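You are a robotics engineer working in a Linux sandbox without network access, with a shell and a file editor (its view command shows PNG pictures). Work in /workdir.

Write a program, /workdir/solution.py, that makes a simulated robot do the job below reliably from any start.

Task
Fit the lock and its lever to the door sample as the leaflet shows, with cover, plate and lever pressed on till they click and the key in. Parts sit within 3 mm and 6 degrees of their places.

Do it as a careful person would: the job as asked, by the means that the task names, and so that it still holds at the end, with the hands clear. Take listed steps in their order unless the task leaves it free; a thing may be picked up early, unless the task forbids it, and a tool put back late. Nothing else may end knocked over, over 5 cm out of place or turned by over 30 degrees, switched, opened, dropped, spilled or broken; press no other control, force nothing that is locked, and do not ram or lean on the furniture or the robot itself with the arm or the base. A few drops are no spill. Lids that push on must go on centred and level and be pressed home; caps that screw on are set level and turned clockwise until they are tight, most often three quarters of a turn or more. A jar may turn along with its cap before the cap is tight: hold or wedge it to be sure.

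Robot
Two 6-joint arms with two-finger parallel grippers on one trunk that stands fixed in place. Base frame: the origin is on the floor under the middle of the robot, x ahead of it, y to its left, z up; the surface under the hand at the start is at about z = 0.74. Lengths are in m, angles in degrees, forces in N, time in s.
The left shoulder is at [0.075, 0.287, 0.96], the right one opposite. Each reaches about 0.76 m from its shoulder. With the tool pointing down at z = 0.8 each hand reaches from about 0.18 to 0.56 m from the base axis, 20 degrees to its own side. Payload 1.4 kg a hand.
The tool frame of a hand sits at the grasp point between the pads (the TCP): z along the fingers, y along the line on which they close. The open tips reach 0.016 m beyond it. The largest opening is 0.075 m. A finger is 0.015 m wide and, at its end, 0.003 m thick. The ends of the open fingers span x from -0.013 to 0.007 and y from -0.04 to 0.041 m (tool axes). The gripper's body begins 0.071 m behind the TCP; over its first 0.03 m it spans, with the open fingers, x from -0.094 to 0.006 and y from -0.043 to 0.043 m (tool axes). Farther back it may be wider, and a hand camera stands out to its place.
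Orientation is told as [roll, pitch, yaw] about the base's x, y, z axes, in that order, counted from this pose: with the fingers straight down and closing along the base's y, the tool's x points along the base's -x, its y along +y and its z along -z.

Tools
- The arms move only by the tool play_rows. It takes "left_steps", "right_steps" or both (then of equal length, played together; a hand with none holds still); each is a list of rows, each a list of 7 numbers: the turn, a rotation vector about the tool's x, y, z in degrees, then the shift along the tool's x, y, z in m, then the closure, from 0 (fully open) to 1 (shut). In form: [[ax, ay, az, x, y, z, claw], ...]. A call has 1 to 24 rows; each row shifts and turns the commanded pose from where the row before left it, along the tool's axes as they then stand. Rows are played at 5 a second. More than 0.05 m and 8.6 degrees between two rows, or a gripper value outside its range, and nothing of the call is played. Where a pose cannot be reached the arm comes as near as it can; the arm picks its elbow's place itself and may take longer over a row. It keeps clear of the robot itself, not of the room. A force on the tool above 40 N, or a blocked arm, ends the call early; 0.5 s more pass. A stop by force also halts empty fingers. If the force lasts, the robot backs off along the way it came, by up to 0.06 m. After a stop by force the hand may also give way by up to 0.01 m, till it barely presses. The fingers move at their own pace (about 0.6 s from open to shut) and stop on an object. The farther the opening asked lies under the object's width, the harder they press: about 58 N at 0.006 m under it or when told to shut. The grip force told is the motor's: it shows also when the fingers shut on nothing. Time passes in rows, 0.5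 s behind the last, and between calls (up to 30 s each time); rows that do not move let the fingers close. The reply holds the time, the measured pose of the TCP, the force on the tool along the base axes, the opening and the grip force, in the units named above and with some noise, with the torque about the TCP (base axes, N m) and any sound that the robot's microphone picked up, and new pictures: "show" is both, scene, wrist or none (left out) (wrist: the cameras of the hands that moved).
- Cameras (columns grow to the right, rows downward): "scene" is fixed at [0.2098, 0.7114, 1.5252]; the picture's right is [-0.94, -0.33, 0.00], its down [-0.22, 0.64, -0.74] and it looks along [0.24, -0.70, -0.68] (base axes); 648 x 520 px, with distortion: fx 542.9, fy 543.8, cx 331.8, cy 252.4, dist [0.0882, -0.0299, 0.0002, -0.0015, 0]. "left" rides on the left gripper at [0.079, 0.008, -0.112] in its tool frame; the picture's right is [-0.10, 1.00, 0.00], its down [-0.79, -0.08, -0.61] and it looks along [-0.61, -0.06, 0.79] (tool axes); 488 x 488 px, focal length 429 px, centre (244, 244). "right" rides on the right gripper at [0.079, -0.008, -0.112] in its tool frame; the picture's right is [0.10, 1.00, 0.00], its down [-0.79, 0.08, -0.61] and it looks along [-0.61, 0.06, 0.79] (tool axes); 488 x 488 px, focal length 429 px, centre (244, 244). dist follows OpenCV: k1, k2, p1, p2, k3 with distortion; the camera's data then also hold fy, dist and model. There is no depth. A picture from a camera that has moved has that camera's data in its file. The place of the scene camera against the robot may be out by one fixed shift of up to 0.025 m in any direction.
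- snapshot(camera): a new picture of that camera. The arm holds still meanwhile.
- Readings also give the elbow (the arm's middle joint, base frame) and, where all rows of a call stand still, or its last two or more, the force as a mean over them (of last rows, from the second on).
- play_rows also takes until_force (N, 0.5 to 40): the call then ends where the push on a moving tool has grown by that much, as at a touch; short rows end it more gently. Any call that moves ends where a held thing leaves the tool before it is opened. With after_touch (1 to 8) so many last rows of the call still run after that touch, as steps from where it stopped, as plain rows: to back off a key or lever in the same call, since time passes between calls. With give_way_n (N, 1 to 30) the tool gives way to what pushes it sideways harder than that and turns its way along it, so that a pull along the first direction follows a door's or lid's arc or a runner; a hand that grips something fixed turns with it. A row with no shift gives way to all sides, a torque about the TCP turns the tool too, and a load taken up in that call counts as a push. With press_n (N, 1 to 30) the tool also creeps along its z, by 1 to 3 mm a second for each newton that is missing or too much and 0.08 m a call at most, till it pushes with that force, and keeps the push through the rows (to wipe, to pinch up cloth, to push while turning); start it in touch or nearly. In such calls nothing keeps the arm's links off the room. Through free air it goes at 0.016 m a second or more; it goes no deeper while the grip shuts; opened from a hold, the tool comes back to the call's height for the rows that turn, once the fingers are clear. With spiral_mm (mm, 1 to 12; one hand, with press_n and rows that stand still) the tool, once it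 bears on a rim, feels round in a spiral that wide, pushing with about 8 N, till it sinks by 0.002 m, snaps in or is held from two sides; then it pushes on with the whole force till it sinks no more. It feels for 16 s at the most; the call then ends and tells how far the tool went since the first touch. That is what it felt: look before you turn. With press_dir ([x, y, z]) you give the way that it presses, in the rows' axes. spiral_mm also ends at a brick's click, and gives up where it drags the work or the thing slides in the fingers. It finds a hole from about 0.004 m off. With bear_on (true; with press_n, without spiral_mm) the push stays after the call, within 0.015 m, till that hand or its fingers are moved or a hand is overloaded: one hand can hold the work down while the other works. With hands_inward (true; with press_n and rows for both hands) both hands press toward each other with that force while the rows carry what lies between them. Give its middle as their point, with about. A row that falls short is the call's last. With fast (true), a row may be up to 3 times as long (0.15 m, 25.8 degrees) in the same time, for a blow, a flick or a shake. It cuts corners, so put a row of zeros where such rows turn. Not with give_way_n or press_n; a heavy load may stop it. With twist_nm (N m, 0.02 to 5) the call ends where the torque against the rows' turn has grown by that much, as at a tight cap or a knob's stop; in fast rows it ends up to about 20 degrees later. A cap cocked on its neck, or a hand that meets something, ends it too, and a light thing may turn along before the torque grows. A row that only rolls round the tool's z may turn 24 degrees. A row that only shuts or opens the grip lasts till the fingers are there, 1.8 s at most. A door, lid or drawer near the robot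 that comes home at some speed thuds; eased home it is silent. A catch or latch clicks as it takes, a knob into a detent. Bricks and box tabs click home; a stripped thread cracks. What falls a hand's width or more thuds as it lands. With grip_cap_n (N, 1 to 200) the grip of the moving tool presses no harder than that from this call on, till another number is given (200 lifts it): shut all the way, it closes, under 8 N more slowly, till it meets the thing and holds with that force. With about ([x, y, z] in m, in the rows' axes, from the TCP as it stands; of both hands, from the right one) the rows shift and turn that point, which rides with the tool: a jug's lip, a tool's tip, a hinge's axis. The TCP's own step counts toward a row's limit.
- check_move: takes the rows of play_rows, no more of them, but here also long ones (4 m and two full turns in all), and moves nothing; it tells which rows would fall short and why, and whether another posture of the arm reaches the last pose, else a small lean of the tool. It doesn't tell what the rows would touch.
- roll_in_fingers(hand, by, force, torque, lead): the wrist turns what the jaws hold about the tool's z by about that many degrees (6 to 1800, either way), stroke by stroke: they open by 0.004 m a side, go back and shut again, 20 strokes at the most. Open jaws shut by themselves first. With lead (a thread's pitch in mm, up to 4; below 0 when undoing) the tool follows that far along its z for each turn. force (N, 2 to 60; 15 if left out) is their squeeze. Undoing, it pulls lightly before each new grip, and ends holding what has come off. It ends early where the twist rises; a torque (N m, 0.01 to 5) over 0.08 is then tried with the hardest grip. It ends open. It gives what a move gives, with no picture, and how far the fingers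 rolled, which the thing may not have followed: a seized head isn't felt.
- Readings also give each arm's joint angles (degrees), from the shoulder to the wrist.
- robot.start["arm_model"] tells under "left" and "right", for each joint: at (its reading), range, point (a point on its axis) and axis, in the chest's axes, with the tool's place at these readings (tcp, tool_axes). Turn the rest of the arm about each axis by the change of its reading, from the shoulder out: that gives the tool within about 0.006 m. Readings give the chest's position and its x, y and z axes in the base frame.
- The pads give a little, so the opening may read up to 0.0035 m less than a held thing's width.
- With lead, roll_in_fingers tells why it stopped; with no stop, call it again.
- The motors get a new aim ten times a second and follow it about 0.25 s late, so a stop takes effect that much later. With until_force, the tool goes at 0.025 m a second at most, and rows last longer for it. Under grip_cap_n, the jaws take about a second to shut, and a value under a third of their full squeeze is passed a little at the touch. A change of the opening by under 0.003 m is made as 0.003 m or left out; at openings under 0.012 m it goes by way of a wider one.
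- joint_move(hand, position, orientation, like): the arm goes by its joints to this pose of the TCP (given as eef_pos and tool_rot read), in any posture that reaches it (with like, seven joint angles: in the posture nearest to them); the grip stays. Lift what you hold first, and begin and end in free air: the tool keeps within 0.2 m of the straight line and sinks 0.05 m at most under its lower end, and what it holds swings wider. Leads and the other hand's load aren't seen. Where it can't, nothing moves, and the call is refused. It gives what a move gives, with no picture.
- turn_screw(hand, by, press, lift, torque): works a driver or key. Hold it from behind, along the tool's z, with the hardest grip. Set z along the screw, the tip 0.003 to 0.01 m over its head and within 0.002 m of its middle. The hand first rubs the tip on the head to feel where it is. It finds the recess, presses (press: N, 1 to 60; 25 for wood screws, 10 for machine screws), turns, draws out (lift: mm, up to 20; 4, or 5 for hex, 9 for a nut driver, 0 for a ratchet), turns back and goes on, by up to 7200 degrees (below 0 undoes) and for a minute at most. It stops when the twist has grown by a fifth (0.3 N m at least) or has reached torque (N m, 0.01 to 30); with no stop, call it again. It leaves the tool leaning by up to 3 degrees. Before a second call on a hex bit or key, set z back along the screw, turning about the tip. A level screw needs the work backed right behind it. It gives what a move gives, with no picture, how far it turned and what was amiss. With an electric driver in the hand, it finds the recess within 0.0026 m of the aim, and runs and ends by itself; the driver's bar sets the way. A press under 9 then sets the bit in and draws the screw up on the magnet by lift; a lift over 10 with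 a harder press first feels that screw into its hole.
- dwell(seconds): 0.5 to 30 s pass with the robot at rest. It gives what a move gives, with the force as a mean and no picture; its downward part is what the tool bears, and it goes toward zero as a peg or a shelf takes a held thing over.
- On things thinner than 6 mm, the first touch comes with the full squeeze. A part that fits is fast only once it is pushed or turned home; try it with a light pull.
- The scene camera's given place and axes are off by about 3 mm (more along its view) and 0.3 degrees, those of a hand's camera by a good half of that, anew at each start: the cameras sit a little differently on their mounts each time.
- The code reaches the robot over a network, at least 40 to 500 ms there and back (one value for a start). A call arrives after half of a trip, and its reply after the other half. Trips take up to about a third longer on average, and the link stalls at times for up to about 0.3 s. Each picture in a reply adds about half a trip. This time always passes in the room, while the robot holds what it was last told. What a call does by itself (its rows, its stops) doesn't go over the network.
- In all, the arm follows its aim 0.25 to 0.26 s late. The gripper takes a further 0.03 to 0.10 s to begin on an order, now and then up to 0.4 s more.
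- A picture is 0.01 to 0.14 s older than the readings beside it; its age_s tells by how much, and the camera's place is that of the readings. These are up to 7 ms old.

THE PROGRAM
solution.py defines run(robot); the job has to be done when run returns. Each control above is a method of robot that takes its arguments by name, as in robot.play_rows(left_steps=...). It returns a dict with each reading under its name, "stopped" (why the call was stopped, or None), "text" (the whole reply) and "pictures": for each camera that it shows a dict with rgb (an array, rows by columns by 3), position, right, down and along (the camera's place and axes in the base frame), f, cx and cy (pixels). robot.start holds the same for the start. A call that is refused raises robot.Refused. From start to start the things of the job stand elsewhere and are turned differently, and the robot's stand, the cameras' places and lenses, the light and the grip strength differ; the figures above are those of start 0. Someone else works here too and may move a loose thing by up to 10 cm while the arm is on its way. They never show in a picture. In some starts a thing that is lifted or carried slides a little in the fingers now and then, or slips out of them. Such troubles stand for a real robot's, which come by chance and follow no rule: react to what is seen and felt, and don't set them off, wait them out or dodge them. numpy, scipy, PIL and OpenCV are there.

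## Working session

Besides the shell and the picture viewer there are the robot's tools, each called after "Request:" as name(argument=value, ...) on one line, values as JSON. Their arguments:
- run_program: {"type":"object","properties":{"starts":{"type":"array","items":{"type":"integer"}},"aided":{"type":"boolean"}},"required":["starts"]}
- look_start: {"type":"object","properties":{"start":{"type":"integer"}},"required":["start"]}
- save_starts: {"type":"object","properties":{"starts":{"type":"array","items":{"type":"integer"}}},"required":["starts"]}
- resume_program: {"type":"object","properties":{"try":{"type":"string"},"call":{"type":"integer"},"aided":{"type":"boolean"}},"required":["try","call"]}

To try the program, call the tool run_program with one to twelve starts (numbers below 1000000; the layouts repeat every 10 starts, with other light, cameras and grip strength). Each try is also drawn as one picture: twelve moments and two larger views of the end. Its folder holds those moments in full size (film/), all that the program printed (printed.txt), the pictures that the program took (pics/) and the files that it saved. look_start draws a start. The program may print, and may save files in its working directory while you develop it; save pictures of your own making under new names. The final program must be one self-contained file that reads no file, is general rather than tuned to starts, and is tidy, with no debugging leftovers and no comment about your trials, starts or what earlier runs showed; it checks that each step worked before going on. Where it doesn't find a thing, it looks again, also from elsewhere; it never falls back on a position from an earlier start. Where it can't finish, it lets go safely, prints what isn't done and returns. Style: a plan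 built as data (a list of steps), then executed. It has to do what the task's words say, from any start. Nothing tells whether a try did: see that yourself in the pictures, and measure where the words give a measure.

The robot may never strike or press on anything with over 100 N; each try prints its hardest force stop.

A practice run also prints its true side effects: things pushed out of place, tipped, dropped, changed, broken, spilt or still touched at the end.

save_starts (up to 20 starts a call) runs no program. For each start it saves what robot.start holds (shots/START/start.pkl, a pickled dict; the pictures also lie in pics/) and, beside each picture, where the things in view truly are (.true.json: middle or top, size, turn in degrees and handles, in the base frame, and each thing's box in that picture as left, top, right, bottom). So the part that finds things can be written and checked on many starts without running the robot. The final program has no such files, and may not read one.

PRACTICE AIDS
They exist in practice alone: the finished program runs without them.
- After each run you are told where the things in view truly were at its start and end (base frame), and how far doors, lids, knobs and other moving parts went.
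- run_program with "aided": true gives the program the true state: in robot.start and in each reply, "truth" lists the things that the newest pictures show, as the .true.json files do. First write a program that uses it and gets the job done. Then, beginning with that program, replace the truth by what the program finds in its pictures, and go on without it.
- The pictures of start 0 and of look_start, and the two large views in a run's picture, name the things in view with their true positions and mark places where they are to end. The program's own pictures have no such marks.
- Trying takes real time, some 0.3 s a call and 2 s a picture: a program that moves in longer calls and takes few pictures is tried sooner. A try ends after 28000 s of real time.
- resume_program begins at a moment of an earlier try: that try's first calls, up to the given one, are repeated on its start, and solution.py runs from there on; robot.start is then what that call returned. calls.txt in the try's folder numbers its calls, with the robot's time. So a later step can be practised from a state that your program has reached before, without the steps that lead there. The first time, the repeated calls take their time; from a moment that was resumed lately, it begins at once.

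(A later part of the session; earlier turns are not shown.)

```bash
cd /workdir; cat src/h_search_fallen.py
```

```text
# ---------------------------------------------------------------- parts that have fallen

class Pinch:
    """A place at which the fingers can close on a part that lies anyhow. Lengths are in millimetres."""

    PAD = np.array([(x, 0, z) for z in np.arange(-10, 16, 0.5) for x in np.arange(7, -5 - 0.84 * (15.5 - z), -0.5)])

    def __init__(self, middle, across, width, cost=0.0, slack=14, depths=(8, 6, 4.5, 3.5, 2.5, 1.8, 1), way=None):
        self.middle, self.across, self.width = np.array(middle, float), across, width
        self.cost, self.slack, self.depths, self.way = cost, slack, depths, way

    def tool(self, across, way, lean, depth):
        """The tool's pose that has the pads so deep past the pinch, leaned from the way along which they come."""
        axes = np.c_[np.cross(across, way), across, way] @ turn(Y, -lean)
        behind = np.max(self.PAD @ (way @ axes)) - self.PAD @ (way @ axes)
        return pose((self.middle - axes @ self.PAD[np.abs(behind - depth) < 0.4].mean(0)) * MM, axes)

    def free_grips(self):
        """Yields grips from all round, for a part that is held up in the air."""
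        first = unit(np.cross(self.across, np.eye(3)[np.abs(self.across).argmin()]))
        for across, angle in product((self.across, -self.across), range(0, 360, 30)):
            way = turn(across, angle) @ first
            yield Grip(self.tool(across, way, 0, self.depths[0]), self.width, self.slack, self.cost, way)

    def grips(self, place, relief):
        """Yields grips for the part at a place on the table, each as deep as what lies below allows."""
        down = -place[2, :3]
        way = down - self.across * (down @ self.across) if self.way is None else self.way * (self.way @ down)
        if way @ down < 0.67:
            return
        way = unit(way)
        tips = np.vstack([hand_shape(width * MM).cloud for width in (self.width, self.width + self.slack)])
        for across, lean in product((self.across, -self.across), range(-30, 51, 10)):
            for depth in self.depths:
                tool = self.tool(across, way, lean, depth)
                if relief.drop(carry(place @ tool, tips)) > 0.0006:
                    cost = self.cost + 0.08 * abs(lean - 5) + 15 * np.sqrt(1.001 - way @ down) + 8 / depth
                    yield Grip(tool, self.width, self.slack, cost, way, touch=depth < 3)
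                    break


def pinches_round(middle, axis, width, **options):
    """Pinches from all sides on a round bar or disc."""
    return [Pinch(middle, turn(axis, angle) @ Y, width, **options) for angle in range(0, 180, 15)]


class Stray:
    """A part as it may lie after a fall.

    It tends to lie with one of the directions `downs` below. Its `twins` are turns after which it looks
    nearly the same, and after a `reversal` it looks quite the same. `tint` tells for its `probes` whether they
    are steel (0), brass (1), red (2), dull steel (3) or black (4).
    """

    def __init__(self, shape, downs, twins, pinches, tint=lambda points: 0, probes=None, reversal=np.eye(4)):
        self.shape, self.downs, self.twins, self.pinches, self.reversal = shape.unshaded(), downs, twins, pinches, reversal
        self.probes = np.array(probes) * MM if probes else shape.core(28)
        self.tints = tint(self.probes / MM) + np.zeros(len(self.probes), int)


def flips(centre, axes=(X, Y, Z)):
    return [about(centre, turn(axis, 180)) for axis in axes]


def spins(centre, angles):
    return [flip @ about(centre, turn(Z, angle)) for flip in (np.eye(4), *flips(centre, [Y])) for angle in angles][1:]


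def strays():
    keyhole = dict(slack=6, depths=(5.5, 4, 2.5), way=Z)
    disc = pinches_round((0, 0, -4.45), Z, 54, slack=20)
    return {
        "lock": Stray(lock_shape(), [(0.03, 0, -1), (0.03, 0, 1)], flips((-13.65, -30, 0)),
                      [Pinch((15.05, -83, 0), X, 19.3, **keyhole), Pinch((-30.2, -83, 0), X, 49.6, 2, **keyhole)]
                      + [Pinch((x, y, 0), Z, 14) for x, y in ((5, -30), (-15, -90), (-15, 30))],
                      probes=list(product(np.linspace(-47, 20, 4), np.linspace(-107, 47, 7), [0]))),
        "cylinder": Stray(cylinder_shape(), [(1, -0.165, 0), (-1, -0.165, 0), -Z, Z], flips((0, -8, -33.3)),
                          [Pinch((0, y, z), across, width, 0.1 * (-z - 42)) for z in (-42, -52, -60)
                           for y, across, width in ((0, X, 17), (-8, Y, 33))], lambda points: 1),
        "spindle": Stray(spindle_shape(), [X, -Z], [flat(0, 0, 0, 30), flat(0, 0, 0, 60)],
                         [Pinch((0, 0, z), across, 8, 0.08 * (-z - 48)) for z in (-48, -62, -78) for across in (X, Y)],
                         lambda points: 3, reversal=about((0, 0, -46), turn(X, 180))),
        "rose": Stray(rose_shape(), [Z, (0, 0.37, -1), -Z], spins((0, 0, -3.9), range(0, 180, 20)),
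                      pinches_round((0, 0, -3.9), Z, 50, slack=20), lambda points: 4),
        "cover": Stray(cover_shape(), [Z, -Z], flips((0, 0, -4.45), [Y]), disc),
        "plate": Stray(plate_shape(), [-Z], [flat(0, 0, 0, spin) for spin in range(30, 360, 30)], disc,
                       reversal=about((0, 0, -4.45), turn(Y, 180))),
        "lever": Stray(lever_shape(), [Y, -Y, -Z], [],
                       [pinch for x in (50, 70, 95) for pinch in pinches_round((x, 0, 50.4), X, 19, cost=0.1 * (x - 50))]
                       + pinches_round((0, 0, 10), Z, 19, cost=6)),
        "key": Stray(key_shape(), [X, -Z], [],
                     [Pinch((0, 0, -14), Y, 24.9), Pinch((0, 0, -27), Y, 14), Pinch((0, 0, -41), Y, 8.6),
                      Pinch((0, 0, -44), X, 2.4), Pinch((0, 0, -16), X, 5.7)],
                     lambda points: 2 * (points[:, 2] > -24)),
    }


class Relief:
    """The height of the known things over the table, on a grid."""

    CELL = 0.003

    def __init__(self, eyes, without=()):
        self.corner = np.array([BENCH[0], BENCH[2]])
        xs, ys = np.arange(*BENCH[:2], self.CELL), np.arange(*BENCH[2:], self.CELL)
        self.points = np.stack(np.meshgrid(xs, ys, [0.0], indexing="ij"), -1)[:, :, 0]
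        for name in [name for name in eyes.shapes if name not in without and eyes.belief.parent[name] != "room"]:
            shape, place = eyes.shapes[name], eyes.belief.between("table", name)[0]
            cloud = carry(place, shape.cloud)
            (i0, j0), (i1, j1) = self.cells(cloud.min(0)), np.add(self.cells(cloud.max(0)), 1)
            patch = self.points[i0:i1, j0:j1]
            for planes in shape.solids:
                slopes = planes[:, :3] @ place[2, :3] + 1e-9
                heights = -(carry(inv(place), patch * (1, 1, 0)) @ planes[:, :3].T + planes[:, 3]) / slopes
                top, bottom = heights[..., slopes > 0].min(-1), heights[..., slopes < 0].max(-1)
                patch[..., 2] = np.maximum(patch[..., 2], np.where(top > bottom, top, 0))
        self.heights = cv2.erode(self.points[..., 2], np.ones((2, 2)))

    def cells(self, points):
        cells = np.clip(np.round((points[..., :2] - self.corner) / self.CELL), 0, np.subtract(self.points.shape[:2], 1))
        return tuple(np.moveaxis(cells.astype(int), -1, 0))

    def drop(self, points):
        """How far a thing, given by points on it, can sink till it rests; also for many at once."""
        return (points[..., 2] - self.heights[self.cells(points)]).min(-1)


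class Sighting:
    """A pose on the table, the fits in the single pictures that bear it out, and its height over what lies below."""

    def __init__(self, place, fits=(), afloat=0.0, proof=1.0):
        self.place, self.fits, self.afloat, self.proof, self.home = place, fits, afloat, proof, None
        self.quality = sum(fit.count * fit.quality for fit in fits) / max(sum(fit.count for fit in fits), 1)
        self.clear = sum(fit.good(0.52, 45) for fit in fits)
        self.merit = sum(fit.count * (fit.quality - 0.4) for fit in fits) * (0.7 + 0.3 * np.clip(proof, -1, 1))
        self.merit -= 3000 * max(abs(afloat) - 0.002, 0)

    def promising(self):
        return self.merit > 15 and self.quality > 0.44

    def convincing(self):
        return self.quality >= 0.55 and self.clear >= 3 and abs(self.afloat) < 0.005 and self.proof > 0.5


class Hunt:
    """Works out from several pictures how a part lies, whichever way that is.

    Poses are drawn at random, let down on what lies below and judged by the colours that they cover.
    The best ones, and their twins, are then fitted to the pictures' edges. Light things may have been
    knocked away by the part, so poses are also let down as if those were not there. Each time that a
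    place is examined in vain, it loses some of its promise.
    """

    LIGHT = ("rest", "cylinder", "plate", "cover")
    FARTHEST = 0.68

    def __init__(self, eyes, name, stray):
        self.eyes, self.name, self.stray, self.shape, self.views = eyes, name, stray, stray.shape, []
        self.probes, self.tints, self.hull = stray.probes, stray.tints, spaced(self.shape.cloud, 70)
        self.random, self.grid = np.random.default_rng(0), Relief(eyes, eyes.shapes)
        self.promise = np.ones(self.grid.heights.shape)

    def add(self, picture):
        table = self.eyes.belief.between(picture.camera, "table")[0]
        blockers = self.eyes.blockers(picture, self.name)
        free = picture.open_pixels([(shape, place, 0.001) for shape, place, _ in blockers if shape.radius < 0.09])
        free, window = free[..., None].astype(np.float32), (2 * min(int(self.shape.radius / MM), 60),) * 2
        around = cv2.blur(picture.tints * free, window) / (cv2.blur(free, window)[..., None] + 0.01)
        stains = cv2.GaussianBlur((picture.tints - 0.6 * around - 0.25) * free, (0, 0), 2.5)
        stains[[0, -1]], stains[:, [0, -1]] = 0, 0
        self.views = self.views[-11:] + [(picture, table, blockers, stains)]
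        loose = [name for name in self.LIGHT if self.eyes.belief.parent.get(name) == "table"]
        self.reliefs = Relief(self.eyes), Relief(self.eyes, loose)

    def colouring(self, points, tints):
        """How well the latest pictures show these tints at these points."""
        total = 0
        for picture, table, _, stains in self.views[-5:]:
            whole = np.clip(picture.pixels(carry(table, points)) + 0.5, 0, picture.size - 1).astype(np.int32)
            total = total + stains[whole[..., 1], whole[..., 0], tints]
        return total

    def let_down(self, places, turns, bare):
        """Lets many poses down onto the one relief or the other and gives their scores."""
        hulls = self.hull @ turns.transpose(0, 2, 1) + places[:, None]
        for relief, chosen in zip(self.reliefs, (~bare, bare)):
            places[chosen, 2] -= relief.drop(hulls[chosen])
        probes = self.probes @ turns.transpose(0, 2, 1) + places[:, None]
        promise = self.promise[self.grid.cells(probes.mean(1))]
        return self.colouring(probes, self.tints).mean(1) * promise - (probes[..., 0].mean(1) > self.FARTHEST)

    def guesses(self, centre, scatter=0.1, count=30000, chains=240):
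        """A few unlike poses round a point whose colours agree with the pictures."""
        random, spots = self.random, self.reliefs[0].points[::2, ::2].reshape(-1, 3)
        seen = np.max([self.colouring(spots + height * Z, self.tints[0]) for height in (0.004, 0.015, 0.03)], 0)
        seen *= self.promise[self.grid.cells(spots)] * (spots[:, 0] < self.FARTHEST)
        odds = np.maximum(seen, 0.01) ** 2 * np.exp(-0.5 * (((spots - centre)[:, :2] / scatter) ** 2).sum(1))
        lying = Rotation.concatenate([lying_on(down) for down in self.stray.downs])
        tilts = random.normal(size=(count, 3)) * random.choice([0, 0, 0.15, 0.35, 0.9], (count, 1))
        turns = Rotation.from_rotvec(tilts) * Rotation.from_rotvec(random.uniform(0, 2 * np.pi, (count, 1)) * Z)
        turns = turns * lying[random.integers(len(lying), size=count)]
        anchors, bare = random.choice(self.probes[self.tints == self.tints[0]], count), random.random(count) < 0.3
        middles = random.choice(spots, count, p=odds / odds.sum()) + turns.apply(self.shape.middle - anchors)
        places = middles - turns.apply(self.shape.middle)
        scores = self.let_down(places, turns.as_matrix(), bare)
        best = np.argsort(-scores)[:chains]
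        for size in (1, 0.7, 0.5, 0.3, 0.2):
            pick = np.repeat(best, 30)
            jolts = random.normal(size=(len(pick), 6)) * size * (np.arange(len(pick)) % 30 > 0)[:, None]
            turns = Rotation.from_rotvec(jolts[:, 3:] * (0.5, 0.5, 1) * 0.008 / self.shape.radius) * turns[pick]
            middles, bare = middles[pick] + 0.005 * jolts[:, :3], bare[pick]
            places = middles - turns.apply(self.shape.middle)
            scores = self.let_down(places, turns.as_matrix(), bare)
            best = np.arange(chains) * 30 + scores.reshape(chains, 30).argmax(1)
        found = []
        for k in sorted(best, key=lambda k: -scores[k]):
            place = pose(places[k], turns[k].as_matrix())
            near = [other for other in found if np.linalg.norm(carry(other, self.shape.middle) - carry(place, self.shape.middle)) < 0.03]
            if len(found) < 10 and len(near) < 6 and all(self.unlike(place, other) > 0.002 for other in near):
                found.append(place)
        return found

    def unlike(self, first, second):
        """How far two poses of the part are from filling the same room."""
        return self.shape.distances(carry(inv(second) @ first, self.probes)).max()

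    def keyway(self, place):
        """How far the pictures bear out that the cylinder has its dark keyway at its top and not at its foot."""
        slot = [(x, y, 0) for y in (-3, 0, 3) for x in np.arange(-3, 3.1, 0.5)]
        points = np.array(slot + [(x, y, 0) for x in (-5.5, 5.5) for y in (-3, 0, 3)] + [(0, -12, 0), (0, -18, 0)]) * MM
        total = 0.0
        for (picture, table, blockers, _), (end, sign) in product(self.views, ((0 * Z, 1), (-0.0666 * Z, -1))):
            seen = carry(table @ place, points + end)
            facing = sign * unit(inv(table @ place)[:3, 3] - end)[2]
            if facing > 0.25 and picture.unblocked(seen, blockers).all():
                light = picture.at(picture.smooth[..., :2].sum(2), picture.pixels(seen))
                contrast = 1 - light[:len(slot)].reshape(3, -1).min(1).mean() / (np.median(light[len(slot):]) + 1)
                total += sign * facing * np.clip(contrast / 0.15 - 1, -1, 1)
        return total

    def examine(self, place, shift_mm, sunk=False):
        """Fits a pose to the edges of all pictures at once, moving its outline by about so many millimetres."""
        slopes = adjoint(pose(self.shape.middle))
        arms = np.linalg.norm((self.shape.high - self.shape.low) * (1 - np.eye(3)), axis=1) / 2
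        cov = slopes @ spread(shift_mm, np.degrees(shift_mm * MM / arms)) @ slopes.T
        views = [(view, view[0].project(self.shape, view[1] @ place, view[2])) for view in self.views]
        views = [(*view[:3], edges) for view, edges in views if len(edges[0]) > 25][-6:]
        if not views:
            return Sighting(place)
        place = place @ likely_moves([(picture, table @ place, edges) for picture, table, _, edges in views], cov)[0]
        stiffness, near = np.linalg.inv(cov), np.linalg.inv(cov * (1.5 / shift_mm) ** 2)
        for _ in range(2):
            fits, information, pull = [], stiffness, 0
            for picture, table, blockers, _ in views:
                fit = refine(picture, self.shape, table @ place, table @ place, near, blockers, 5)
                temper = np.linalg.inv(np.eye(6) + fit.information @ spread(1, 0.3)) * fit.quality ** 2
                information = information + temper @ fit.information
                pull = pull + temper @ (fit.pull + fit.information @ six_of(inv(table @ place) @ fit.place))
                fits.append(fit)
            place = place @ nudge(np.linalg.solve(information, pull))
        afloat = 0.0 if sunk else min((relief.drop(carry(place, self.shape.cloud)) for relief in self.reliefs), key=abs)
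        return Sighting(place, fits, afloat, self.keyway(place) if self.name == "cylinder" else 1.0)

    def best(self, guesses, homes=()):
        """The best sighting that comes of some guesses, and of homes: poses in the holes of other things."""
        found = sorted((self.examine(place, 4) for place in guesses), key=lambda sighting: -sighting.merit)
        found += [self.examine(first.place @ twin, 2) for first in found[:2] for twin in (np.eye(4), *self.stray.twins)]
        for parent, local in homes:
            place = self.eyes.belief.between("table", parent)[0] @ local
            sighting = self.examine(place, 1.5, sunk=True)
            if self.unlike(sighting.place, place) < 0.002:
                sighting.home, sighting.merit = (parent, local), 1.1 * sighting.merit
                found.append(sighting)
        middles = np.array([carry(sighting.place, self.shape.middle) for sighting in found])
        near = (np.linalg.norm(self.grid.points[:, :, None, :2] - middles[:, :2], axis=-1) < 0.03).any(-1)
        self.promise[near] *= 0.75
        return max(found, key=lambda sighting: sighting.merit)
```

```bash
cd /workdir; cat src/i_search.py
```

```text
# ---------------------------------------------------------------- looking

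class Lookout:
    """Takes the cameras to where they see what is wanted."""

    SURVEY = [(0.33, -35, 0.33, 20), (0.42, -33, 0.26, 24), (0.33, 8, 0.33, 20), (0.2, 10, 0.27, 3), (0.2, -40, 0.27, 3)]
    SPOTS = np.array(list(product(np.arange(0.23, 0.72, 0.08), np.arange(-0.52, 0.53, 0.08), [TABLE + 0.02])))
    LENIENCE = 0.06

    def __init__(self, arms):
        self.arms, self.eyes, self.belief = arms, arms.eyes, arms.belief
        self.calibrated, self.strayed, self.leads = set(), set(), {}
        self.seen = np.zeros(len(self.SPOTS))

    def landmarks(self, picture):
        for name in ("door", "holder"):
            if name in self.eyes.shapes:
                self.eyes.see(picture, name, quality=0.5, count=45)

    def picture(self, hand):
        """Takes a picture and fits the landmarks in it."""
        picture = self.arms.picture(hand)
        self.landmarks(picture)
        return picture

    def look(self, hand, name, **options):
        return self.eyes.see(self.picture(hand), name, **options)

    def confirm(self, hand, name):
        """Looks whether a thing is where it is believed to be. One on the table may have shifted or be turned."""
        picture = self.picture(hand)
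        fit = self.eyes.see(picture, name, (spread(0.5, 0.3), spread(2, 1.5)), 0.4)
        if fit and name == "rose" and name in self.strayed:
            self.eyes.see_lookalikes(picture, name)
        doubtful = not fit or fit.quality < (0.66 if name == "cylinder" else 0.5)
        if doubtful and self.belief.parent[name] == "table" and name not in self.strayed:
            x, y = self.belief.local[name][:2, 3]
            if self.spot(picture, name, (x - 0.12, x + 0.12, y - 0.12, y + 0.12), fit.quality + 0.05 if fit else 0):
                return
        if not fit:
            raise Missing("the %s is not where it was" % name)

    def calibrate(self, picture):
        """Ties an arm's errors to the door sample by a first sight of it."""
        self.eyes.see_fingers(picture)
        fits = self.eyes.candidates(picture, "door", (0.4, 0.72, -0.2, 0.2))
        if not fits or not self.eyes.convincing("door", fits[0]):
            return
        if "door" in self.eyes.shapes:
            self.belief.learn(picture.camera, "door", fits[0].place, fits[0].information, fits[0].pull)
        else:
            self.eyes.settle(picture, "door", fits[0])
            self.eyes.add("stand", stand_shape(), "door", np.eye(4), spread(0, 0))
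        self.calibrated.add(picture.hand)

    def spot(self, picture, name, area=BENCH, quality=0.0, lenience=0.0):
        """Searches a picture for a thing that rests on the table and enters it if it is there. A near miss is kept as a lead."""
        if name == "cover" and "holder" not in self.eyes.shapes:
            return False
        blockers = [(shape, place, 0.008) for shape, place, _ in self.eyes.blockers(picture, name)]
        fits = [fit for fit in self.eyes.candidates(picture, name, area) if self.eyes.convincing(name, fit, self.LENIENCE)
                and fit.quality > quality and (name != "cover" or picture.unblocked(fit.place[None, :3, 3], blockers)[0])]
        note(picture, name, fits[0] if fits else Fit(np.eye(4)), -1)
        for fit in fits:
            x, y = (self.belief.between("table", picture.camera)[0] @ fit.place)[:2, 3]
            self.leads.setdefault(name, []).append((fit.quality, x, y))
        fits = [fit for fit in fits if self.eyes.convincing(name, fit, lenience)]
        if not fits:
            return False
        self.eyes.settle(picture, name, fits[0])
        if name == "lock":
            self.eyes.add("rest", rest_shape(), "table", self.belief.local[name], spread(0, 0))
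        if name == "holder":
            for key, (shape, place, droop) in ON_HOLDER.items():
                if self.belief.parent.get(key, "holder") == "holder":
                    self.eyes.add(key, shape(), "holder", pose(np.array(place) * MM, turn(Y, droop)), spread(0.6, 1.5))
        return True

    def view_from(self, hand, view):
        self.arms.park(partner(hand))
        self.arms.claw[hand] = 0.0
        self.arms.travel(hand, view)
        picture = self.arms.picture(hand)
        if hand in self.calibrated:
            self.landmarks(picture)
        else:
            self.calibrate(picture)
        return picture

    def scan(self, hand, view, names, area=BENCH, lenience=0.0):
        """Takes a picture from a viewpoint and searches it for those of the things that are not yet found."""
        view = self.arms.within_reach(hand, view)
        if not self.arms.admits(hand, view):
            return
        picture = self.view_from(hand, view)
        self.seen += self.sights(hand, view, self.SPOTS)
        for name in names if hand in self.calibrated else ():
            if name not in self.eyes.shapes:
                self.spot(picture, name, area, lenience=lenience)
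            elif name != "holder":
                self.eyes.see(picture, name, quality=0.55, count=self.eyes.kinds[name].least[1])

    def fixed_views(self):
        return [(hand, self.arms.polar(hand, *view)) for hand in HANDS[::-1] for view in self.SURVEY]

    def further_views(self, rank):
        """Yields views of the spots that were seen least; a higher rank gives views from other sides."""
        for _ in range(10):
            least = np.argmin(self.seen + 0.5 * np.linalg.norm(self.SPOTS[:, :2] - (0.4, 0), axis=1))
            self.seen[least] += 0.3
            yield from islice(self.viewpoints(self.SPOTS[least], 0.06), rank, rank + 1)

    def unfound(self, names):
        return [name for name in names if name not in self.eyes.shapes] + ["door"] * (len(self.calibrated) < 2)

    def survey(self, names):
        """Looks round with both hands, and closer at what is like them, till all these things are found."""
        self.leads = {}
        for views in (self.fixed_views(), self.further_views(0), self.further_views(1), self.fixed_views(), self.further_views(2)):
            for hand, view in views:
                self.scan(hand, view, names)
                if not self.unfound(names):
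                    return
            for name in self.unfound(names):
                if name in self.leads:
                    self.search_round(name, *max(self.leads[name])[1:], 0.04)
                    del self.leads[name]
            if not self.unfound(names):
                return
        raise Hopeless("could not find the " + ", ".join(self.unfound(names)))

    def sights(self, hand, tool, points):
        """How well the hand's camera would see each of these points from a pose of the tool."""
        mount = self.belief.local[hand + " camera"]
        seen, eye = carry(inv(tool @ mount), points), (tool @ mount)[:3, 3]
        free = (np.abs(seen[:, :2]).max(1) < 0.48 * seen[:, 2]) & (seen[:, 2] > 0.1)
        free &= ~finger_shape(Arms.OPEN).hides(carry(inv(tool), points), mount[:3, 3], 0.006)
        for shape, place in self.arms.obstacles(hand):
            free &= ~shape.hides(carry(inv(place), points), carry(inv(place), eye))
        return free * np.minimum(0.3 / np.linalg.norm(seen, axis=1), 1) ** 3

    def viewpoints(self, target, scatter):
        """Yields hands and poses from which the cameras see the region round a point, from ever other sides."""
        views = []
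        for hand in HANDS:
            mount = self.belief.local[hand + " camera"]
            bearing = np.degrees(np.arctan2(*(target - self.arms.chains[hand].base)[1::-1]))
            for swing, lean, distance in product(range(-60, 61, 30), range(-15, 46, 15), (0.25, 0.32, 0.42)):
                axes = downward(bearing + swing, lean)
                tool = pose(target - axes @ carry(mount, distance * unit((0, -0.2, 1))), axes)
                if self.arms.margin(hand, tool) > 5 and tool[2, 3] > TABLE + 0.125:
                    views.append((hand, tool, unit((tool @ mount)[:3, 3] - target)))
        points = target + np.random.default_rng(0).normal(size=(60, 3)) * (scatter, scatter, 0)
        sights = np.array([self.sights(hand, tool, points) for hand, tool, _ in views]).reshape(-1, len(points))
        unseen, fresh = np.ones(len(points)), np.array([side[2] for _, _, side in views])
        while (sights @ unseen * fresh).any():
            best = np.argmax(sights @ unseen * fresh)
            hand, tool, side = views[best]
            fresh[best] = 0
            if self.arms.admits(hand, tool, 0.025):
                unseen *= 1 - 0.5 * sights[best]
                fresh *= [1 - 0.8 * max(side @ view[2], 0) ** 8 for view in views]
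                yield hand, tool

    def search_round(self, name, x, y, reach):
        """Searches round a place from several sides, with ever more lenience. Tells whether the thing was found."""
        views = self.viewpoints(np.array([x, y, TABLE + 0.02]), 0.45 * reach)
        for lenience, (hand, view) in zip(np.linspace(0, self.LENIENCE, 5), views):
            self.scan(hand, view, [name], (x - reach, x + reach, y - reach, y + reach), lenience)
            if name in self.eyes.shapes:
                return True
        return False

    def find_again(self, name):
        """Searches round its old place for a thing that may have been set elsewhere. Tells whether it was found."""
        x, y = self.belief.between("table", name)[0][:2, 3]
        for key in [name] + [key for key in ON_HOLDER if self.belief.parent[key] == name]:
            self.eyes.shapes.pop(key, None)
        return self.search_round(name, x, y, 0.16)

    def hunt(self, name, stray, homes):
        """Searches for a part that may lie anyhow: round where it was, at what looks like it, and ever farther off."""
        table, kept = self.belief.place("table"), [self.belief.between("table", name)[0]]
        homes = [*homes, ("table", kept[0])]
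        last = target = carry(kept[0], stray.shape.middle) * (1, 1, 0) + 0.02 * Z
        self.eyes.shapes.pop(name, None)
        self.belief.loosen("holder", spread((1.5, 1.5, 0), (0, 0, 1)))
        hunt, views = Hunt(self.eyes, name, stray), self.viewpoints(carry(table, target), 0.05)
        seen, leads = np.zeros(len(self.SPOTS)), []
        for count in [3] + [2] * 15:
            for hand, view in islice(views, count):
                picture = self.view_from(hand, view)
                if "rest" in self.eyes.shapes:
                    self.eyes.see(picture, "rest", (spread(0.5, 0.3), spread((8, 8, 0.1), (0.1, 0.1, 5))), 0.58, 80)
                hunt.add(picture)
                seen += self.sights(hand, view, self.SPOTS)
            sighting = hunt.best(hunt.guesses(target) + kept, homes) if hunt.views else Sighting(np.eye(4))
            middle = carry(sighting.place, stray.shape.middle)
            note("HUNT", name, middle / MM, sighting.place[2, :3] * 10, "merit %.0f q %.2f clear %d afloat %.1f proof %.1f" % (sighting.merit, sighting.quality, sighting.clear, sighting.afloat / MM, sighting.proof), sighting.home and sighting.home[0])
            if sighting.convincing():
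                return self.enter(name, stray, sighting)
            if sighting.promising() and sum(np.linalg.norm(middle - lead) < 0.03 for lead in leads) < 3:
                leads.append(middle)
                aim, kept = middle, [sighting.place]
            else:
                least = np.argmin(seen + 4 * np.linalg.norm(self.SPOTS[:, :2] - last[:2], axis=1))
                seen[least] += 0.5
                aim, kept = carry(inv(table), self.SPOTS[least]), []
            if np.linalg.norm(aim - target) > 0.03:
                target, views = aim, self.viewpoints(carry(table, aim), 0.02 if kept else 0.06)
        raise Hopeless("the %s is lost" % name)

    def enter(self, name, stray, sighting):
        """Takes a sighting into the belief. A rest that the part would lie in must have been knocked away."""
        place = shifted(sighting.place, -sighting.afloat * Z)
        if place[:3, 2] @ (0.3, 0, 1) < 0:
            place = place @ stray.reversal
        self.eyes.add(name, stray.shape, *(sighting.home or ("table", place)), spread(1.5, 2))
        self.strayed.add(name)
        if "rest" in self.eyes.shapes and gap(stray.shape, place, self.eyes.shapes["rest"], self.belief.local["rest"]) < -0.004:
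            del self.eyes.shapes["rest"]
```

```bash
cd /workdir; cat src/k_job.py
```

```text
# ---------------------------------------------------------------- the job

class Fitter:
    ATTEMPTS = 7

    def __init__(self, robot):
        self.eyes = Eyes(robot.start)
        self.arms = Arms(robot, self.eyes)
        self.lookout = Lookout(self.arms)
        self.planner = Planner(self.arms)
        self.belief = self.eyes.belief
        self.parts, self.strays = parts(), self.planner.strays
        self.grips, self.busy, self.missed = {}, None, set()

    def survey(self, *names):
        self.withdraw()
        self.lookout.survey(names)

    def withdraw(self):
        for hand in HANDS:
            self.arms.park(hand)

    def give_up(self, refused):
        """Lays down what is held and draws the hands back, as far as that can be done."""
        for step in (self.free_hands, self.withdraw):
            try:
                step()
            except (Setback, refused) as trouble:
                print("Also: %s." % trouble)

    def fit(self, name):
        """Fetches a part and fits it. After a setback the part is searched for, and the step is begun again."""
        part, trouble = self.parts[name], None
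        for _ in range(self.ATTEMPTS):
            try:
                if trouble:
                    self.recover(trouble)
                if self.belief.parent[name] != "door":
                    choice = self.fetch(part)
                    mark("held " + name, choice)
                    self.put_in(part, choice)
                return
            except Hopeless:
                raise
            except Setback as setback:
                note("TROUBLE", setback)
                trouble = setback
        raise trouble

    def fetch(self, part):
        """Gets a part into a hand that can fit it. If need be, it or things in its way are stood elsewhere first."""
        planner, self.busy = self.planner, part.name
        for _ in range(4):
            place = self.belief.place(part.name)
            others = [name for name in planner.loose() if name != part.name]
            choice, unhindered = planner.choose(part, place), planner.choose(part, place, others)
            if choice and choice.cost < unhindered.cost + 12:
                break
            avoid = planner.swept(part, unhindered) if unhindered else []
            name = min(others, key=lambda key: self.arms.room(avoid, planner.placed([key]), False)) if avoid else part.name
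            detour = name in planner.loose() and planner.detour(self.parts[name], avoid)
            if not detour:
                break
            self.stand_elsewhere(self.parts[name], detour)
            choice = None
        if choice:
            self.take(part, choice)
            return choice
        relay = planner.relay(part, planner.spare_pickings(part))
        if not relay:
            self.rake(part)
            raise Setback("the %s could not be picked up where it lay" % part.name)
        self.take(part, relay[0])
        choice = self.hand_over(part, relay[0].hand, True)
        return self.hand_over(part, choice.hand, False) if choice.goal is None else choice

    def put_in(self, part, choice):
        if part.name == "lock":
            self.slide_lock_in(choice.hand)
            self.let_go(choice.hand, "door")
            self.push_lock_home(choice.hand, choice.grip)
            return
        clicks = self.arms.clicks
        self.fit_from_above(part, choice.hand, choice.goal)
        self.let_go(choice.hand, "door")
        if part.name in ("cover", "plate") and self.arms.clicks <= clicks:
            self.press_with_fingertips(part, choice)
        self.check_seat(part, choice)
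        if part.snap and self.arms.clicks <= clicks:
            if part.name == "plate" and part.name in self.lookout.strayed:
                upturned = self.belief.between("table", part.name)[0] @ self.strays[part.name].reversal
                self.belief.put(part.name, "table", upturned, spread(0.5, 1))
                raise Moved("the plate does not click and seems to have fallen upside down")
            raise Setback("the %s does not click" % part.name)

    # -- after a setback

    def free_hands(self):
        """Draws empty hands back from their work, and lays down what a hand holds."""
        arms = self.arms
        for hand in HANDS:
            if not arms.held[hand] and not arms.parked(hand):
                with suppress(Setback):
                    arms.draw_back(hand, 0.03)
                    arms.rise(hand, 0.02)
        for hand, name in list(arms.held.items()):
            if name:
                self.draw_out(self.parts[name], hand)
                arms.park(partner(hand))
                choice = self.planner.resting_place(self.parts[name], hand, self.actual_grip(hand))
                if not choice:
                    raise Hopeless("there is no room to lay down the " + name)
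                self.set_down(self.parts[name], choice)

    def draw_out(self, part, hand):
        """Eases the arm and draws a held part straight back, if it is on the way into its seat."""
        arms, belief = self.arms, self.belief
        off = (belief.between("door", part.name)[0] - part.seat)[:3, 3]
        back = part.standoff + 0.008 + off @ part.way
        if back > 0.004 and np.linalg.norm(np.cross(off, part.way)) < 0.02:
            arms.glide(hand, belief.place(hand), rows=4, free=False)
            arms.glide(hand, shifted(belief.place(hand), -back * belief.place("door")[:3, :3] @ part.way), 0.004, free=False)

    def homes(self, part):
        """The poses in the holes of other things into which a part may have fallen back."""
        found = [("door", part.seat @ flat(0, 0, 0, spin)) for spin in part.turns[:1] if not part.snap and part.name != "lock"]
        if part.name in ON_HOLDER:
            found.append(("holder", pose(np.array(ON_HOLDER[part.name][1]) * MM, turn(Y, ON_HOLDER[part.name][2]))))
        return found

    def recover(self, trouble):
        """Frees the hands and finds the part that they were busy with, which may have been set elsewhere or fallen."""
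        name, lookout = self.busy, self.lookout
        self.free_hands()
        if isinstance(trouble, Moved):
            return
        if isinstance(trouble, Missing) and name not in self.missed | lookout.strayed:
            self.missed.add(name)
            if self.belief.parent[name] == "holder":
                return lookout.find_again("holder") or lookout.survey(["holder"])
            if lookout.find_again(name):
                return
        lookout.hunt(name, self.strays[name], self.homes(self.parts[name]))
        mark("found " + name)

    # -- taking and letting go

    def settle(self, hand, aim, tolerance, point=0 * Z, tries=8):
        """Corrects the tool's pose till one of its points is within a tolerance along each of its axes."""
        for _ in range(tries):
            off = inv(aim) @ self.belief.place(hand)
            note("  settle", (carry(off, point) - point) / MM, np.degrees(rotvec(off)))
            if (np.abs(carry(off, point) - point) < tolerance).all() and np.abs(rotvec(off)).max() < np.radians(1.2):
                return True
            self.arms.glide(hand, aim, 0.006)
        return False

    def in_fingers(self, hand, shift_mm, turn_degrees):
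        """The doubt about a held thing's pose after it may have slid between the pads."""
        slopes = adjoint(inv(self.belief.local[self.arms.held[hand]]) @ pose(0.008 * Z))
        return slopes @ spread(np.array([1, 0.2, 1]) * shift_mm, np.array([0.3, 1, 0.3]) * turn_degrees) @ slopes.T

    def look_at_load(self, hand):
        """Looks how a thing sits in the fingers."""
        name, picture = self.arms.held[hand], self.lookout.picture(hand)
        self.eyes.see(picture, name, (spread(0.5, 0.3), self.in_fingers(hand, 2.5, 3), self.in_fingers(hand, 6, 10)))
        if name == "spindle" or name == "rose" and name in self.lookout.strayed:
            self.eyes.see_lookalikes(picture, name)

    def actual_grip(self, hand):
        """The hand's grip as the part now sits in it."""
        grip = copy(self.grips[hand])
        grip.tool = grip.shut = inv(self.belief.local[self.arms.held[hand]])
        return grip

    def grasp(self, part, choice):
        """Brings the fingers round a part by sight and shuts them."""
        arms, belief, name, hand, grip = self.arms, self.belief, part.name, choice.hand, choice.grip
        note("TAKE", name, hand, choice.cost, grip.tool[:3, 2] * 10, grip.width)

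        def aim(back=0.0, far=0.0):
            tool = belief.place(name) @ shifted(grip.tool, -back * grip.way) @ pose(-far * Z)
            return arms.within_reach(hand, tool, 10 if back else 0)

        def watch():
            self.lookout.confirm(hand, name)
            distance, angle = apart(planned, belief.place(name))
            if distance > 0.02 or angle > 12:
                raise Moved("the %s has moved" % name)
        self.busy, planned = name, belief.place(name)
        far = [view for view in ((0.04, 0.06), (0.05, 0.035), (0.065, 0)) if arms.admits(hand, aim(*view), also=arms.other_arm(hand))]
        for view in far[:1] + [(0.028, 0)]:
            arms.claw[hand] = 0.0 if view in far else max(0, 1 - grip.opening / arms.OPEN)
            arms.travel(hand, aim(*view))
            watch()
        arms.glide(hand, aim(0.016), 0.006)
        if grip.opening - grip.width < 0.01:
            self.settle(hand, aim(0.016), grip.tolerance)
            watch()
        arms.glide(hand, aim(0.005), 0.006)
        self.settle(hand, aim(), 1.5 * grip.tolerance)
        watch()
        self.settle(hand, aim(), grip.tolerance)
        arms.idle_bias[hand] = arms.bias[hand]
        if grip.touch:
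            arms.glide(hand, aim(-0.001), rows=4, force=-1.5 * arms.up(), point=0.015 * Z)
        off = six_of(inv(grip.tool) @ belief.between(name, hand)[0]) * (1, 0, 1, 1, 1, 1)
        width = arms.fingers(hand, 0)
        note("closed", width / MM, grip.width / MM, off)
        if not max(grip.width - 0.006, 0.4 * grip.width) < width < grip.width + 0.004:
            arms.fingers(hand, grip.opening)
            raise Missing("the fingers did not close on the %s" % name)
        belief.put(name, hand, inv(grip.shut @ nudge(off)), spread(0.5, 0.8))
        self.eyes.shapes[name], self.grips[hand] = self.strays[name].shape, grip
        arms.held[hand], arms.width[hand] = name, width
        arms.weight[hand] = part.weight, carry(belief.local[name], part.middle)

    def take(self, part, choice):
        arms, belief, hand = self.arms, self.belief, choice.hand
        stands_in_holder = belief.parent[part.name] == "holder"
        on_seat = np.linalg.norm((belief.between("door", part.name)[0] - part.seat)[:2, 3]) < 0.008
        arms.park(partner(hand))
        self.grasp(part, choice)
        if stands_in_holder:
            self.pull_out(part, hand)
        else:
            lift = part.standoff if on_seat else part.lift
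            arms.glide(hand, shifted(belief.place(hand), (lift + 0.008) * arms.up()), 0.006)
        self.check_hold(part, hand)

    def check_hold(self, part, hand):
        """Feels and looks how a part sits in the fingers that now bear it alone."""
        self.arms.weigh(hand, self.arms.weight[hand][1])
        self.belief.loosen(part.name, self.in_fingers(hand, 1.8, 2.5))
        self.look_at_load(hand)
        note("in hand", six_of(inv(self.grips[hand].tool) @ self.belief.between(part.name, hand)[0]), self.arms.weight[hand][0])

    def hand_over(self, part, giver, may_return):
        """Passes a part to the other hand and gives that hand's choice."""
        arms, taker = self.arms, partner(giver)
        for _ in range(3):
            relay = self.planner.relay(part, [Choice(0, giver, self.actual_grip(giver))], may_return)
            if not relay:
                break
            arms.travel(giver, relay[0].goal @ relay[0].grip.tool)
            self.look_at_load(giver)
            if apart(relay[0].grip.tool, self.actual_grip(giver).tool)[1] < 4:
                self.grasp(part, relay[1])
                arms.glide(taker, self.belief.place(taker), rows=3, free=False)
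                self.let_go(giver, taker)
                arms.draw_back(giver, 0.06)
                arms.park(giver)
                self.check_hold(part, taker)
                return relay[1]
        raise Setback("the %s cannot be passed to the other hand" % part.name)

    def pull_out(self, part, hand):
        """Draws a part upright out of the holder, rocking it a little. If the holder comes along, it goes back."""
        arms, belief = self.arms, self.belief
        held, weight = belief.local[part.name], arms.weight[hand]
        place = belief.between("holder", part.name)[0]
        upright = belief.place("holder") @ flat(*place[:3, 3], yaw_of(place))
        for tilt in (0 * Z, -Y, Y, X, -X):
            heights = np.r_[0, 0, np.linspace(0, part.lift + 0.008, 12), part.lift + 0.008]
            rocking = [0.7 * np.array([np.cos(2 * k), np.sin(2 * k), 0]) * (2 < k < 11) + tilt for k in range(len(heights))]
            arms.trace(hand, [upright @ pose(height * Z) @ about(part.tip / MM, rot(np.radians(lean))) @ inv(held)
                              for height, lean in zip(heights, rocking)])
            excess = arms.weigh(hand, weight[1]) - part.weight
            note("excess", excess)
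            if excess < 1 or excess < 2.2 and self.eyes.see(arms.picture(hand), "holder"):
                return
            arms.glide(hand, upright @ inv(held), 0.004, free=False)
            arms.weight[hand] = weight
            arms.glide(hand, upright @ inv(held), rows=4, free=False)
        raise Setback("the %s sticks in the holder" % part.name)

    def let_go(self, hand, parent, wider=0.0):
        """Leaves what a hand holds to a parent: eases the arm, opens the fingers and draws them back."""
        arms, belief, grip = self.arms, self.belief, self.grips[hand]
        way = belief.place(arms.held[hand])[:3, :3] @ grip.way
        arms.release(hand, parent)
        arms.glide(hand, belief.place(hand), rows=4, free=False)
        arms.fingers(hand, grip.opening + wider)
        arms.reach(hand, arms.within_reach(hand, shifted(belief.place(hand), -0.032 * way)), 0.006)

    def set_down(self, part, choice):
        arms, belief, hand, name = self.arms, self.belief, choice.hand, part.name

        def aim(height):
            return belief.place("table") @ shifted(choice.goal, height * Z) @ inv(belief.local[name])
        arms.travel(hand, aim(0.02))
        self.look_at_load(hand)
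        self.settle(hand, aim(0.008), 0.002)
        arms.glide(hand, aim(-0.002), 0.002, force=-(2 + part.weight) * Z, point=carry(belief.local[name], part.middle))
        self.let_go(hand, "table", 0.03 if name == "lock" and self.grips[hand] in part.grips else 0.0)

    def rake(self, part):
        """Pushes a part with the shut fingers to where there is more room."""
        arms, belief, choice = self.arms, self.belief, self.planner.rake(part)
        if not choice:
            raise Hopeless("no hand can bring the %s to its place" % part.name)
        hand, name = choice.hand, part.name
        note("RAKE", name, hand, choice.cost, choice.goal / MM, (belief.place(name) @ choice.grip.tool)[:3, 2] * 10)
        arms.park(partner(hand))
        arms.claw[hand] = 1.0
        for height in (0.04, 0.02):
            arms.travel(hand, shifted(belief.place(name) @ choice.grip.tool, height * Z))
            self.lookout.confirm(hand, name)
        tool, shift = belief.place(name) @ choice.grip.tool, belief.place("table")[:3, :3] @ choice.goal
        self.settle(hand, tool, 0.0015, tries=4)
        arms.glide(hand, shifted(tool, shift + 0.006 * unit(shift)), 0.004, force=0.4 * part.weight * unit(shift))
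        note("  raked", (belief.place(hand) - tool)[:3, 3] / MM)
        belief.local[name] = shifted(belief.local[name], choice.goal)
        arms.glide(hand, shifted(belief.place(hand), -0.006 * unit(shift)), rows=4, free=False)
        arms.rise(hand, 0.04)

    def stand_elsewhere(self, part, choice):
        self.take(part, choice)
        self.set_down(part, choice)
        place = self.belief.local[part.name]
        resting = flat(*place[:2, 3], 0, yaw_of(place)) @ self.eyes.kinds[part.name].resting
        self.belief.put(part.name, "table", resting, spread((3, 3, 0.4), (0.1, 0.1, 3)))
        self.lookout.confirm(choice.hand, part.name)

    # -- the lock

    def lock_tool(self, hand, depth, inset=0.0, rise=0.0, yaw=0.0, pitch=0.0):
        """The tool's pose that puts the lock's leading corner so many millimetres into the mortise."""
        place = shifted(self.parts["lock"].seat, np.array([depth - LOCK_DEPTH, inset, rise]) * MM)
        askew = about(LEADING_CORNER, turn(Z, yaw) @ turn(Y, pitch))
        return self.belief.place("door") @ place @ askew @ inv(self.belief.local["lock"])

    def lock_corner(self):
        """Depth, inset and rise of the lock's leading corner in millimetres."""
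        off = inv(self.parts["lock"].seat) @ self.belief.between("door", "lock")[0]
        corner = carry(off, LEADING_CORNER * MM) / MM - LEADING_CORNER + LOCK_DEPTH * X
        note("  corner", corner, np.degrees(rotvec(off)))
        return corner

    def catch_mortise(self, hand, offset):
        """Sets the lock's leading corner on the door's edge and slides it up or down till it drops in."""
        arms = self.arms
        corner = carry(self.belief.local["lock"], LEADING_CORNER * MM)
        arms.glide(hand, self.lock_tool(hand, 1.5, 5, offset, 3, 3), 0.003, free=False)
        depth, _, rise = self.lock_corner()
        way, strength = -np.sign(rise - offset), 0.0
        for _ in range(12):
            force = np.array([2, 0, way * strength])
            arms.glide(hand, self.lock_tool(hand, depth + 1, 5, offset, 3, 3), force=force, point=corner)
            depth, _, rise = self.lock_corner()
            if depth > 3.5:
                return True
            way, strength = (-way, 0.3) if way * (rise - offset) > 1.5 else (way, strength + 0.4)
        return False

    def slide_lock_in(self, hand):
        """Leads the lock into the mortise, corner first, as far as the fingers can follow."""
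        arms = self.arms
        corner, rear = carry(self.belief.local["lock"], np.array([LEADING_CORNER, (24.7, -30, 0)]) * MM)
        arms.travel(hand, self.lock_tool(hand, -12, 5, 25, 3, 3))
        for offset in (0, 0, -1.5, 1.5, 0, -3, 3):
            for back in (-12, -8):
                self.belief.loosen("lock", spread(0.3, 0.5))
                self.look_at_load(hand)
                arms.glide(hand, self.lock_tool(hand, back, 5, offset, 3, 3), 0.006)
            if not self.catch_mortise(hand, offset):
                continue
            depth = min(self.lock_corner()[0], 6)
            arms.glide(hand, self.lock_tool(hand, depth, -1, 0, 3, 1), rows=4, force=np.array([1.5, -1.5, 0]), point=corner)
            arms.glide(hand, self.lock_tool(hand, 14, -1, 0, 1.5), 0.002, force=np.array([2, -1, 0]), point=corner)
            for push in np.arange(2, 7, 0.5):
                depth = self.lock_corner()[0]
                if depth > 48:
                    return
                arms.glide(hand, self.lock_tool(hand, min(depth + 15, 50)), 0.003, force=push * X, point=rear)
            arms.glide(hand, self.lock_tool(hand, -8), 0.004, force=-X, point=rear)
        raise Setback("the lock does not go into the mortise")

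    def push_lock_home(self, hand, grip):
        """Pushes the forend into its recess with the shut fingers."""
        arms, belief, seat = self.arms, self.belief, self.parts["lock"].seat
        tip = max(hand_shape(0.002).cloud, key=lambda corner: grip.tool[0, :3] @ corner)

        def aim(out, y):
            place = carry(seat, np.array([-55 - out, y, 0]) * MM) - grip.tool[:3, :3] @ tip
            return belief.place("door") @ pose(place, grip.tool[:3, :3])
        arms.fingers(hand, 0.002)
        for y, allowed in ((-30, 1.2), (-45, 1.8), (-12, 2.4), (-30, 3)):
            belief.loosen("lock", spread((2, 0.5, 0.5), 0.3))
            self.lookout.look(hand, "lock")
            out = LOCK_DEPTH - self.lock_corner()[0]
            self.settle(hand, aim(out + 6, y), 0.002)
            arms.glide(hand, aim(out - 2, y), 0.004, free=False)
            arms.glide(hand, aim(0, y), 0.003, force=2.5 * X, point=tip)
            note("  tip", (inv(aim(0, y)) @ belief.place(hand))[:3, 3] / MM)
            arms.glide(hand, aim(0, y), rows=5, force=9 * X, point=tip)
            arms.glide(hand, belief.place(hand), rows=4, force=X, point=tip)
            short = (aim(0, y) - belief.place(hand))[0, 3] / MM
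            note("  short", short)
            arms.glide(hand, aim(30, y), 0.006)
            belief.put("lock", "door", shifted(seat, -max(short, 0) * MM * X), spread((2, 0.5, 0.4), 0.2))
            self.lookout.look(hand, "lock")
            if short < allowed and self.lock_corner()[0] > LOCK_DEPTH - 3 - allowed:
                belief.put("lock", "door", seat, spread(0.3, 0.1))
                return
        raise Hopeless("the lock does not go home")

    # -- the parts that go in from above

    def over_seat(self, part, seat, height, twist=0.0):
        """The tool's pose that holds a part at a height over its seat."""
        place = shifted(seat, height * Z) @ about(part.tip / MM, turn(Z, twist))
        return self.belief.place("door") @ place @ inv(self.belief.local[part.name])

    def off_seat(self, part, seat):
        """How far the part's tip is from its place, along the door's axes."""
        place = self.belief.between("door", part.name)[0]
        off = carry(place, part.tip) - carry(seat, part.tip)
        note("  off", off / MM, np.degrees(rotvec(place @ inv(seat))))
        return off

    def hover(self, part, hand, seat):
        """Brings a part just over where it goes in, by sight."""
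        for height in (part.standoff + 0.004, part.standoff, part.catches[0] + 0.004):
            self.look_at_load(hand)
            aim = self.over_seat(part, seat @ part.entry, height)
            self.settle(hand, aim, 0.0015, carry(self.belief.local[part.name], part.tip), 3)

    def hook_on(self, part, hand, seat):
        """Sets a tilted part on, draws its low end against what it goes over, and levels it."""
        tip, height = carry(self.belief.local[part.name], part.tip), part.catches[0] - 0.0015
        for entry, force in ((part.entry, (0, 0, -1.2)), (part.entry, (0, -2.9, -1.5)), (np.eye(4), (0, -2, -2))):
            self.arms.glide(hand, self.over_seat(part, seat @ entry, height - 0.001), 0.003, 4, force=np.array(force), point=tip)
            height = self.off_seat(part, seat)[2]
        return height < part.catches[0] - 0.0025

    def feel_in(self, part, hand, seat, play):
        """Lowers a part with a light push. Where it catches, it is nudged and twisted about till it sinks."""
        arms = self.arms
        tip = carry(self.belief.local[part.name], part.tip)
        if not part.askew:
            arms.glide(hand, self.over_seat(part, seat, part.catches[0] - 0.0025), 0.002, free=False)
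        elif not self.hook_on(part, hand, seat):
            return False
        lowest, stalls, strength = part.catches[0], 0, 0.0
        while stalls < 14:
            *aside, height = self.off_seat(part, seat)
            if np.hypot(*aside) > 0.007 or height < -0.006:
                return False
            if height < part.snap + 0.0015:
                return True
            if height < lowest - 0.002:
                lowest, stalls, strength = height, 0, 0.0
                goal = max([height - 0.015, -0.002] + [catch - 0.002 for catch in part.catches if catch < height - 0.001])
                arms.glide(hand, self.over_seat(part, seat, goal), 0.003, 3, force=-0.6 * Z, point=tip)
                continue
            stalls += 1
            if stalls == 4:
                self.look_at_load(hand)
            strength = np.clip(strength + (0.35 if np.hypot(*aside) < 0.002 else -0.2), 0, 2.5)
            nudge_way = unit(np.array([np.cos(2.4 * stalls), np.sin(2.4 * stalls)]) - np.divide(aside, 0.0012))
            twist = part.twists * play * min((stalls - 1) / 9, 1) * np.sin(1.9 * stalls)
            force = np.r_[strength * nudge_way, -1.3 - 0.1 * stalls]
            arms.glide(hand, self.over_seat(part, seat, height - 0.001, twist), 0.003, 4, force=force, point=tip)
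        return False

    def bear(self, hand, aim, point, force):
        """Bears down with a point of the tool, at the height at which it is, over where an aim would have it."""
        up = self.arms.up()
        height = (carry(self.belief.place(hand), point) - carry(aim, point)) @ up
        note("  bear", (carry(self.belief.place(hand), point) - carry(aim, point)) / MM)
        self.arms.glide(hand, shifted(aim, (height - 0.001) * up), rows=4, force=-force * up, point=point)

    def press(self, hand, aim, point):
        """Gives ever harder shoves till there is a click."""
        arms, clicks = self.arms, self.arms.clicks
        for force in (12, 16, 20, 24, 28, 32):
            self.bear(hand, aim, point, 8)
            if arms.clicks <= clicks:
                arms.shove(hand, (8 - force) * arms.up())
                note("  shove", force)
            if arms.clicks > clicks:
                return

    def press_with_fingertips(self, part, choice):
        """Presses a flat part that was let go, with a fingertip on either side of its hole."""
        arms, hand, tool = self.arms, choice.hand, shifted(choice.grip.tool, 0.007 * Z)
        tips = inv(tool)[:3, 3]

        def aim(height):
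            return self.belief.place("door") @ shifted(choice.goal, height * Z) @ tool
        arms.fingers(hand, 0.037)
        self.lookout.look(hand, part.name)
        self.settle(hand, aim(0.008), 0.0015)
        arms.glide(hand, aim(0.001), 0.002, force=-3 * arms.up(), point=tips)
        self.press(hand, aim(0), tips)
        arms.glide(hand, self.belief.place(hand), rows=4, free=False)
        arms.rise(hand, 0.025)
        arms.fingers(hand, choice.grip.opening)

    def fit_from_above(self, part, hand, seat):
        arms = self.arms
        arms.travel(hand, self.over_seat(part, seat @ part.entry, part.standoff + 0.012))
        for *aside, play in ((0, 0, 3.5), (0, 0, 6), (-1.2, 0, 9), (1.2, 0, 9), (0, 1.2, 12), (0, -1.2, 12)):
            clicks, aim = arms.clicks, shifted(seat, np.r_[aside, 0] * MM)
            self.hover(part, hand, aim)
            if self.feel_in(part, hand, aim, play):
                home, point = self.over_seat(part, seat, 0), self.belief.local[part.name][:3, 3]
                if not part.snap:
                    self.bear(hand, home, point, 3)
                elif arms.clicks <= clicks:
                    self.press(hand, home, point)
                return
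            note("AGAIN")
            self.draw_out(part, hand)
            arms.glide(hand, self.over_seat(part, seat @ part.entry, part.standoff + 0.008), 0.004)
            self.belief.loosen(part.name, self.in_fingers(hand, 1.5, 2))
        raise Setback("the %s does not go in" % part.name)

    def check_seat(self, part, choice):
        """Looks whether a part that was let go sits in its place."""
        self.belief.put(part.name, "door", choice.goal, spread((0.4, 0.4, 1.5), (0.5, 0.5, 2)))
        seen = self.lookout.look(choice.hand, part.name, doubts=(spread(0.5, 0.3), spread((0.5, 0.5, 5), 1)))
        if not seen or self.off_seat(part, choice.goal)[2] > 0.003:
            raise Setback("the %s does not sit in its place" % part.name)


def mark(*what):
    pass
```

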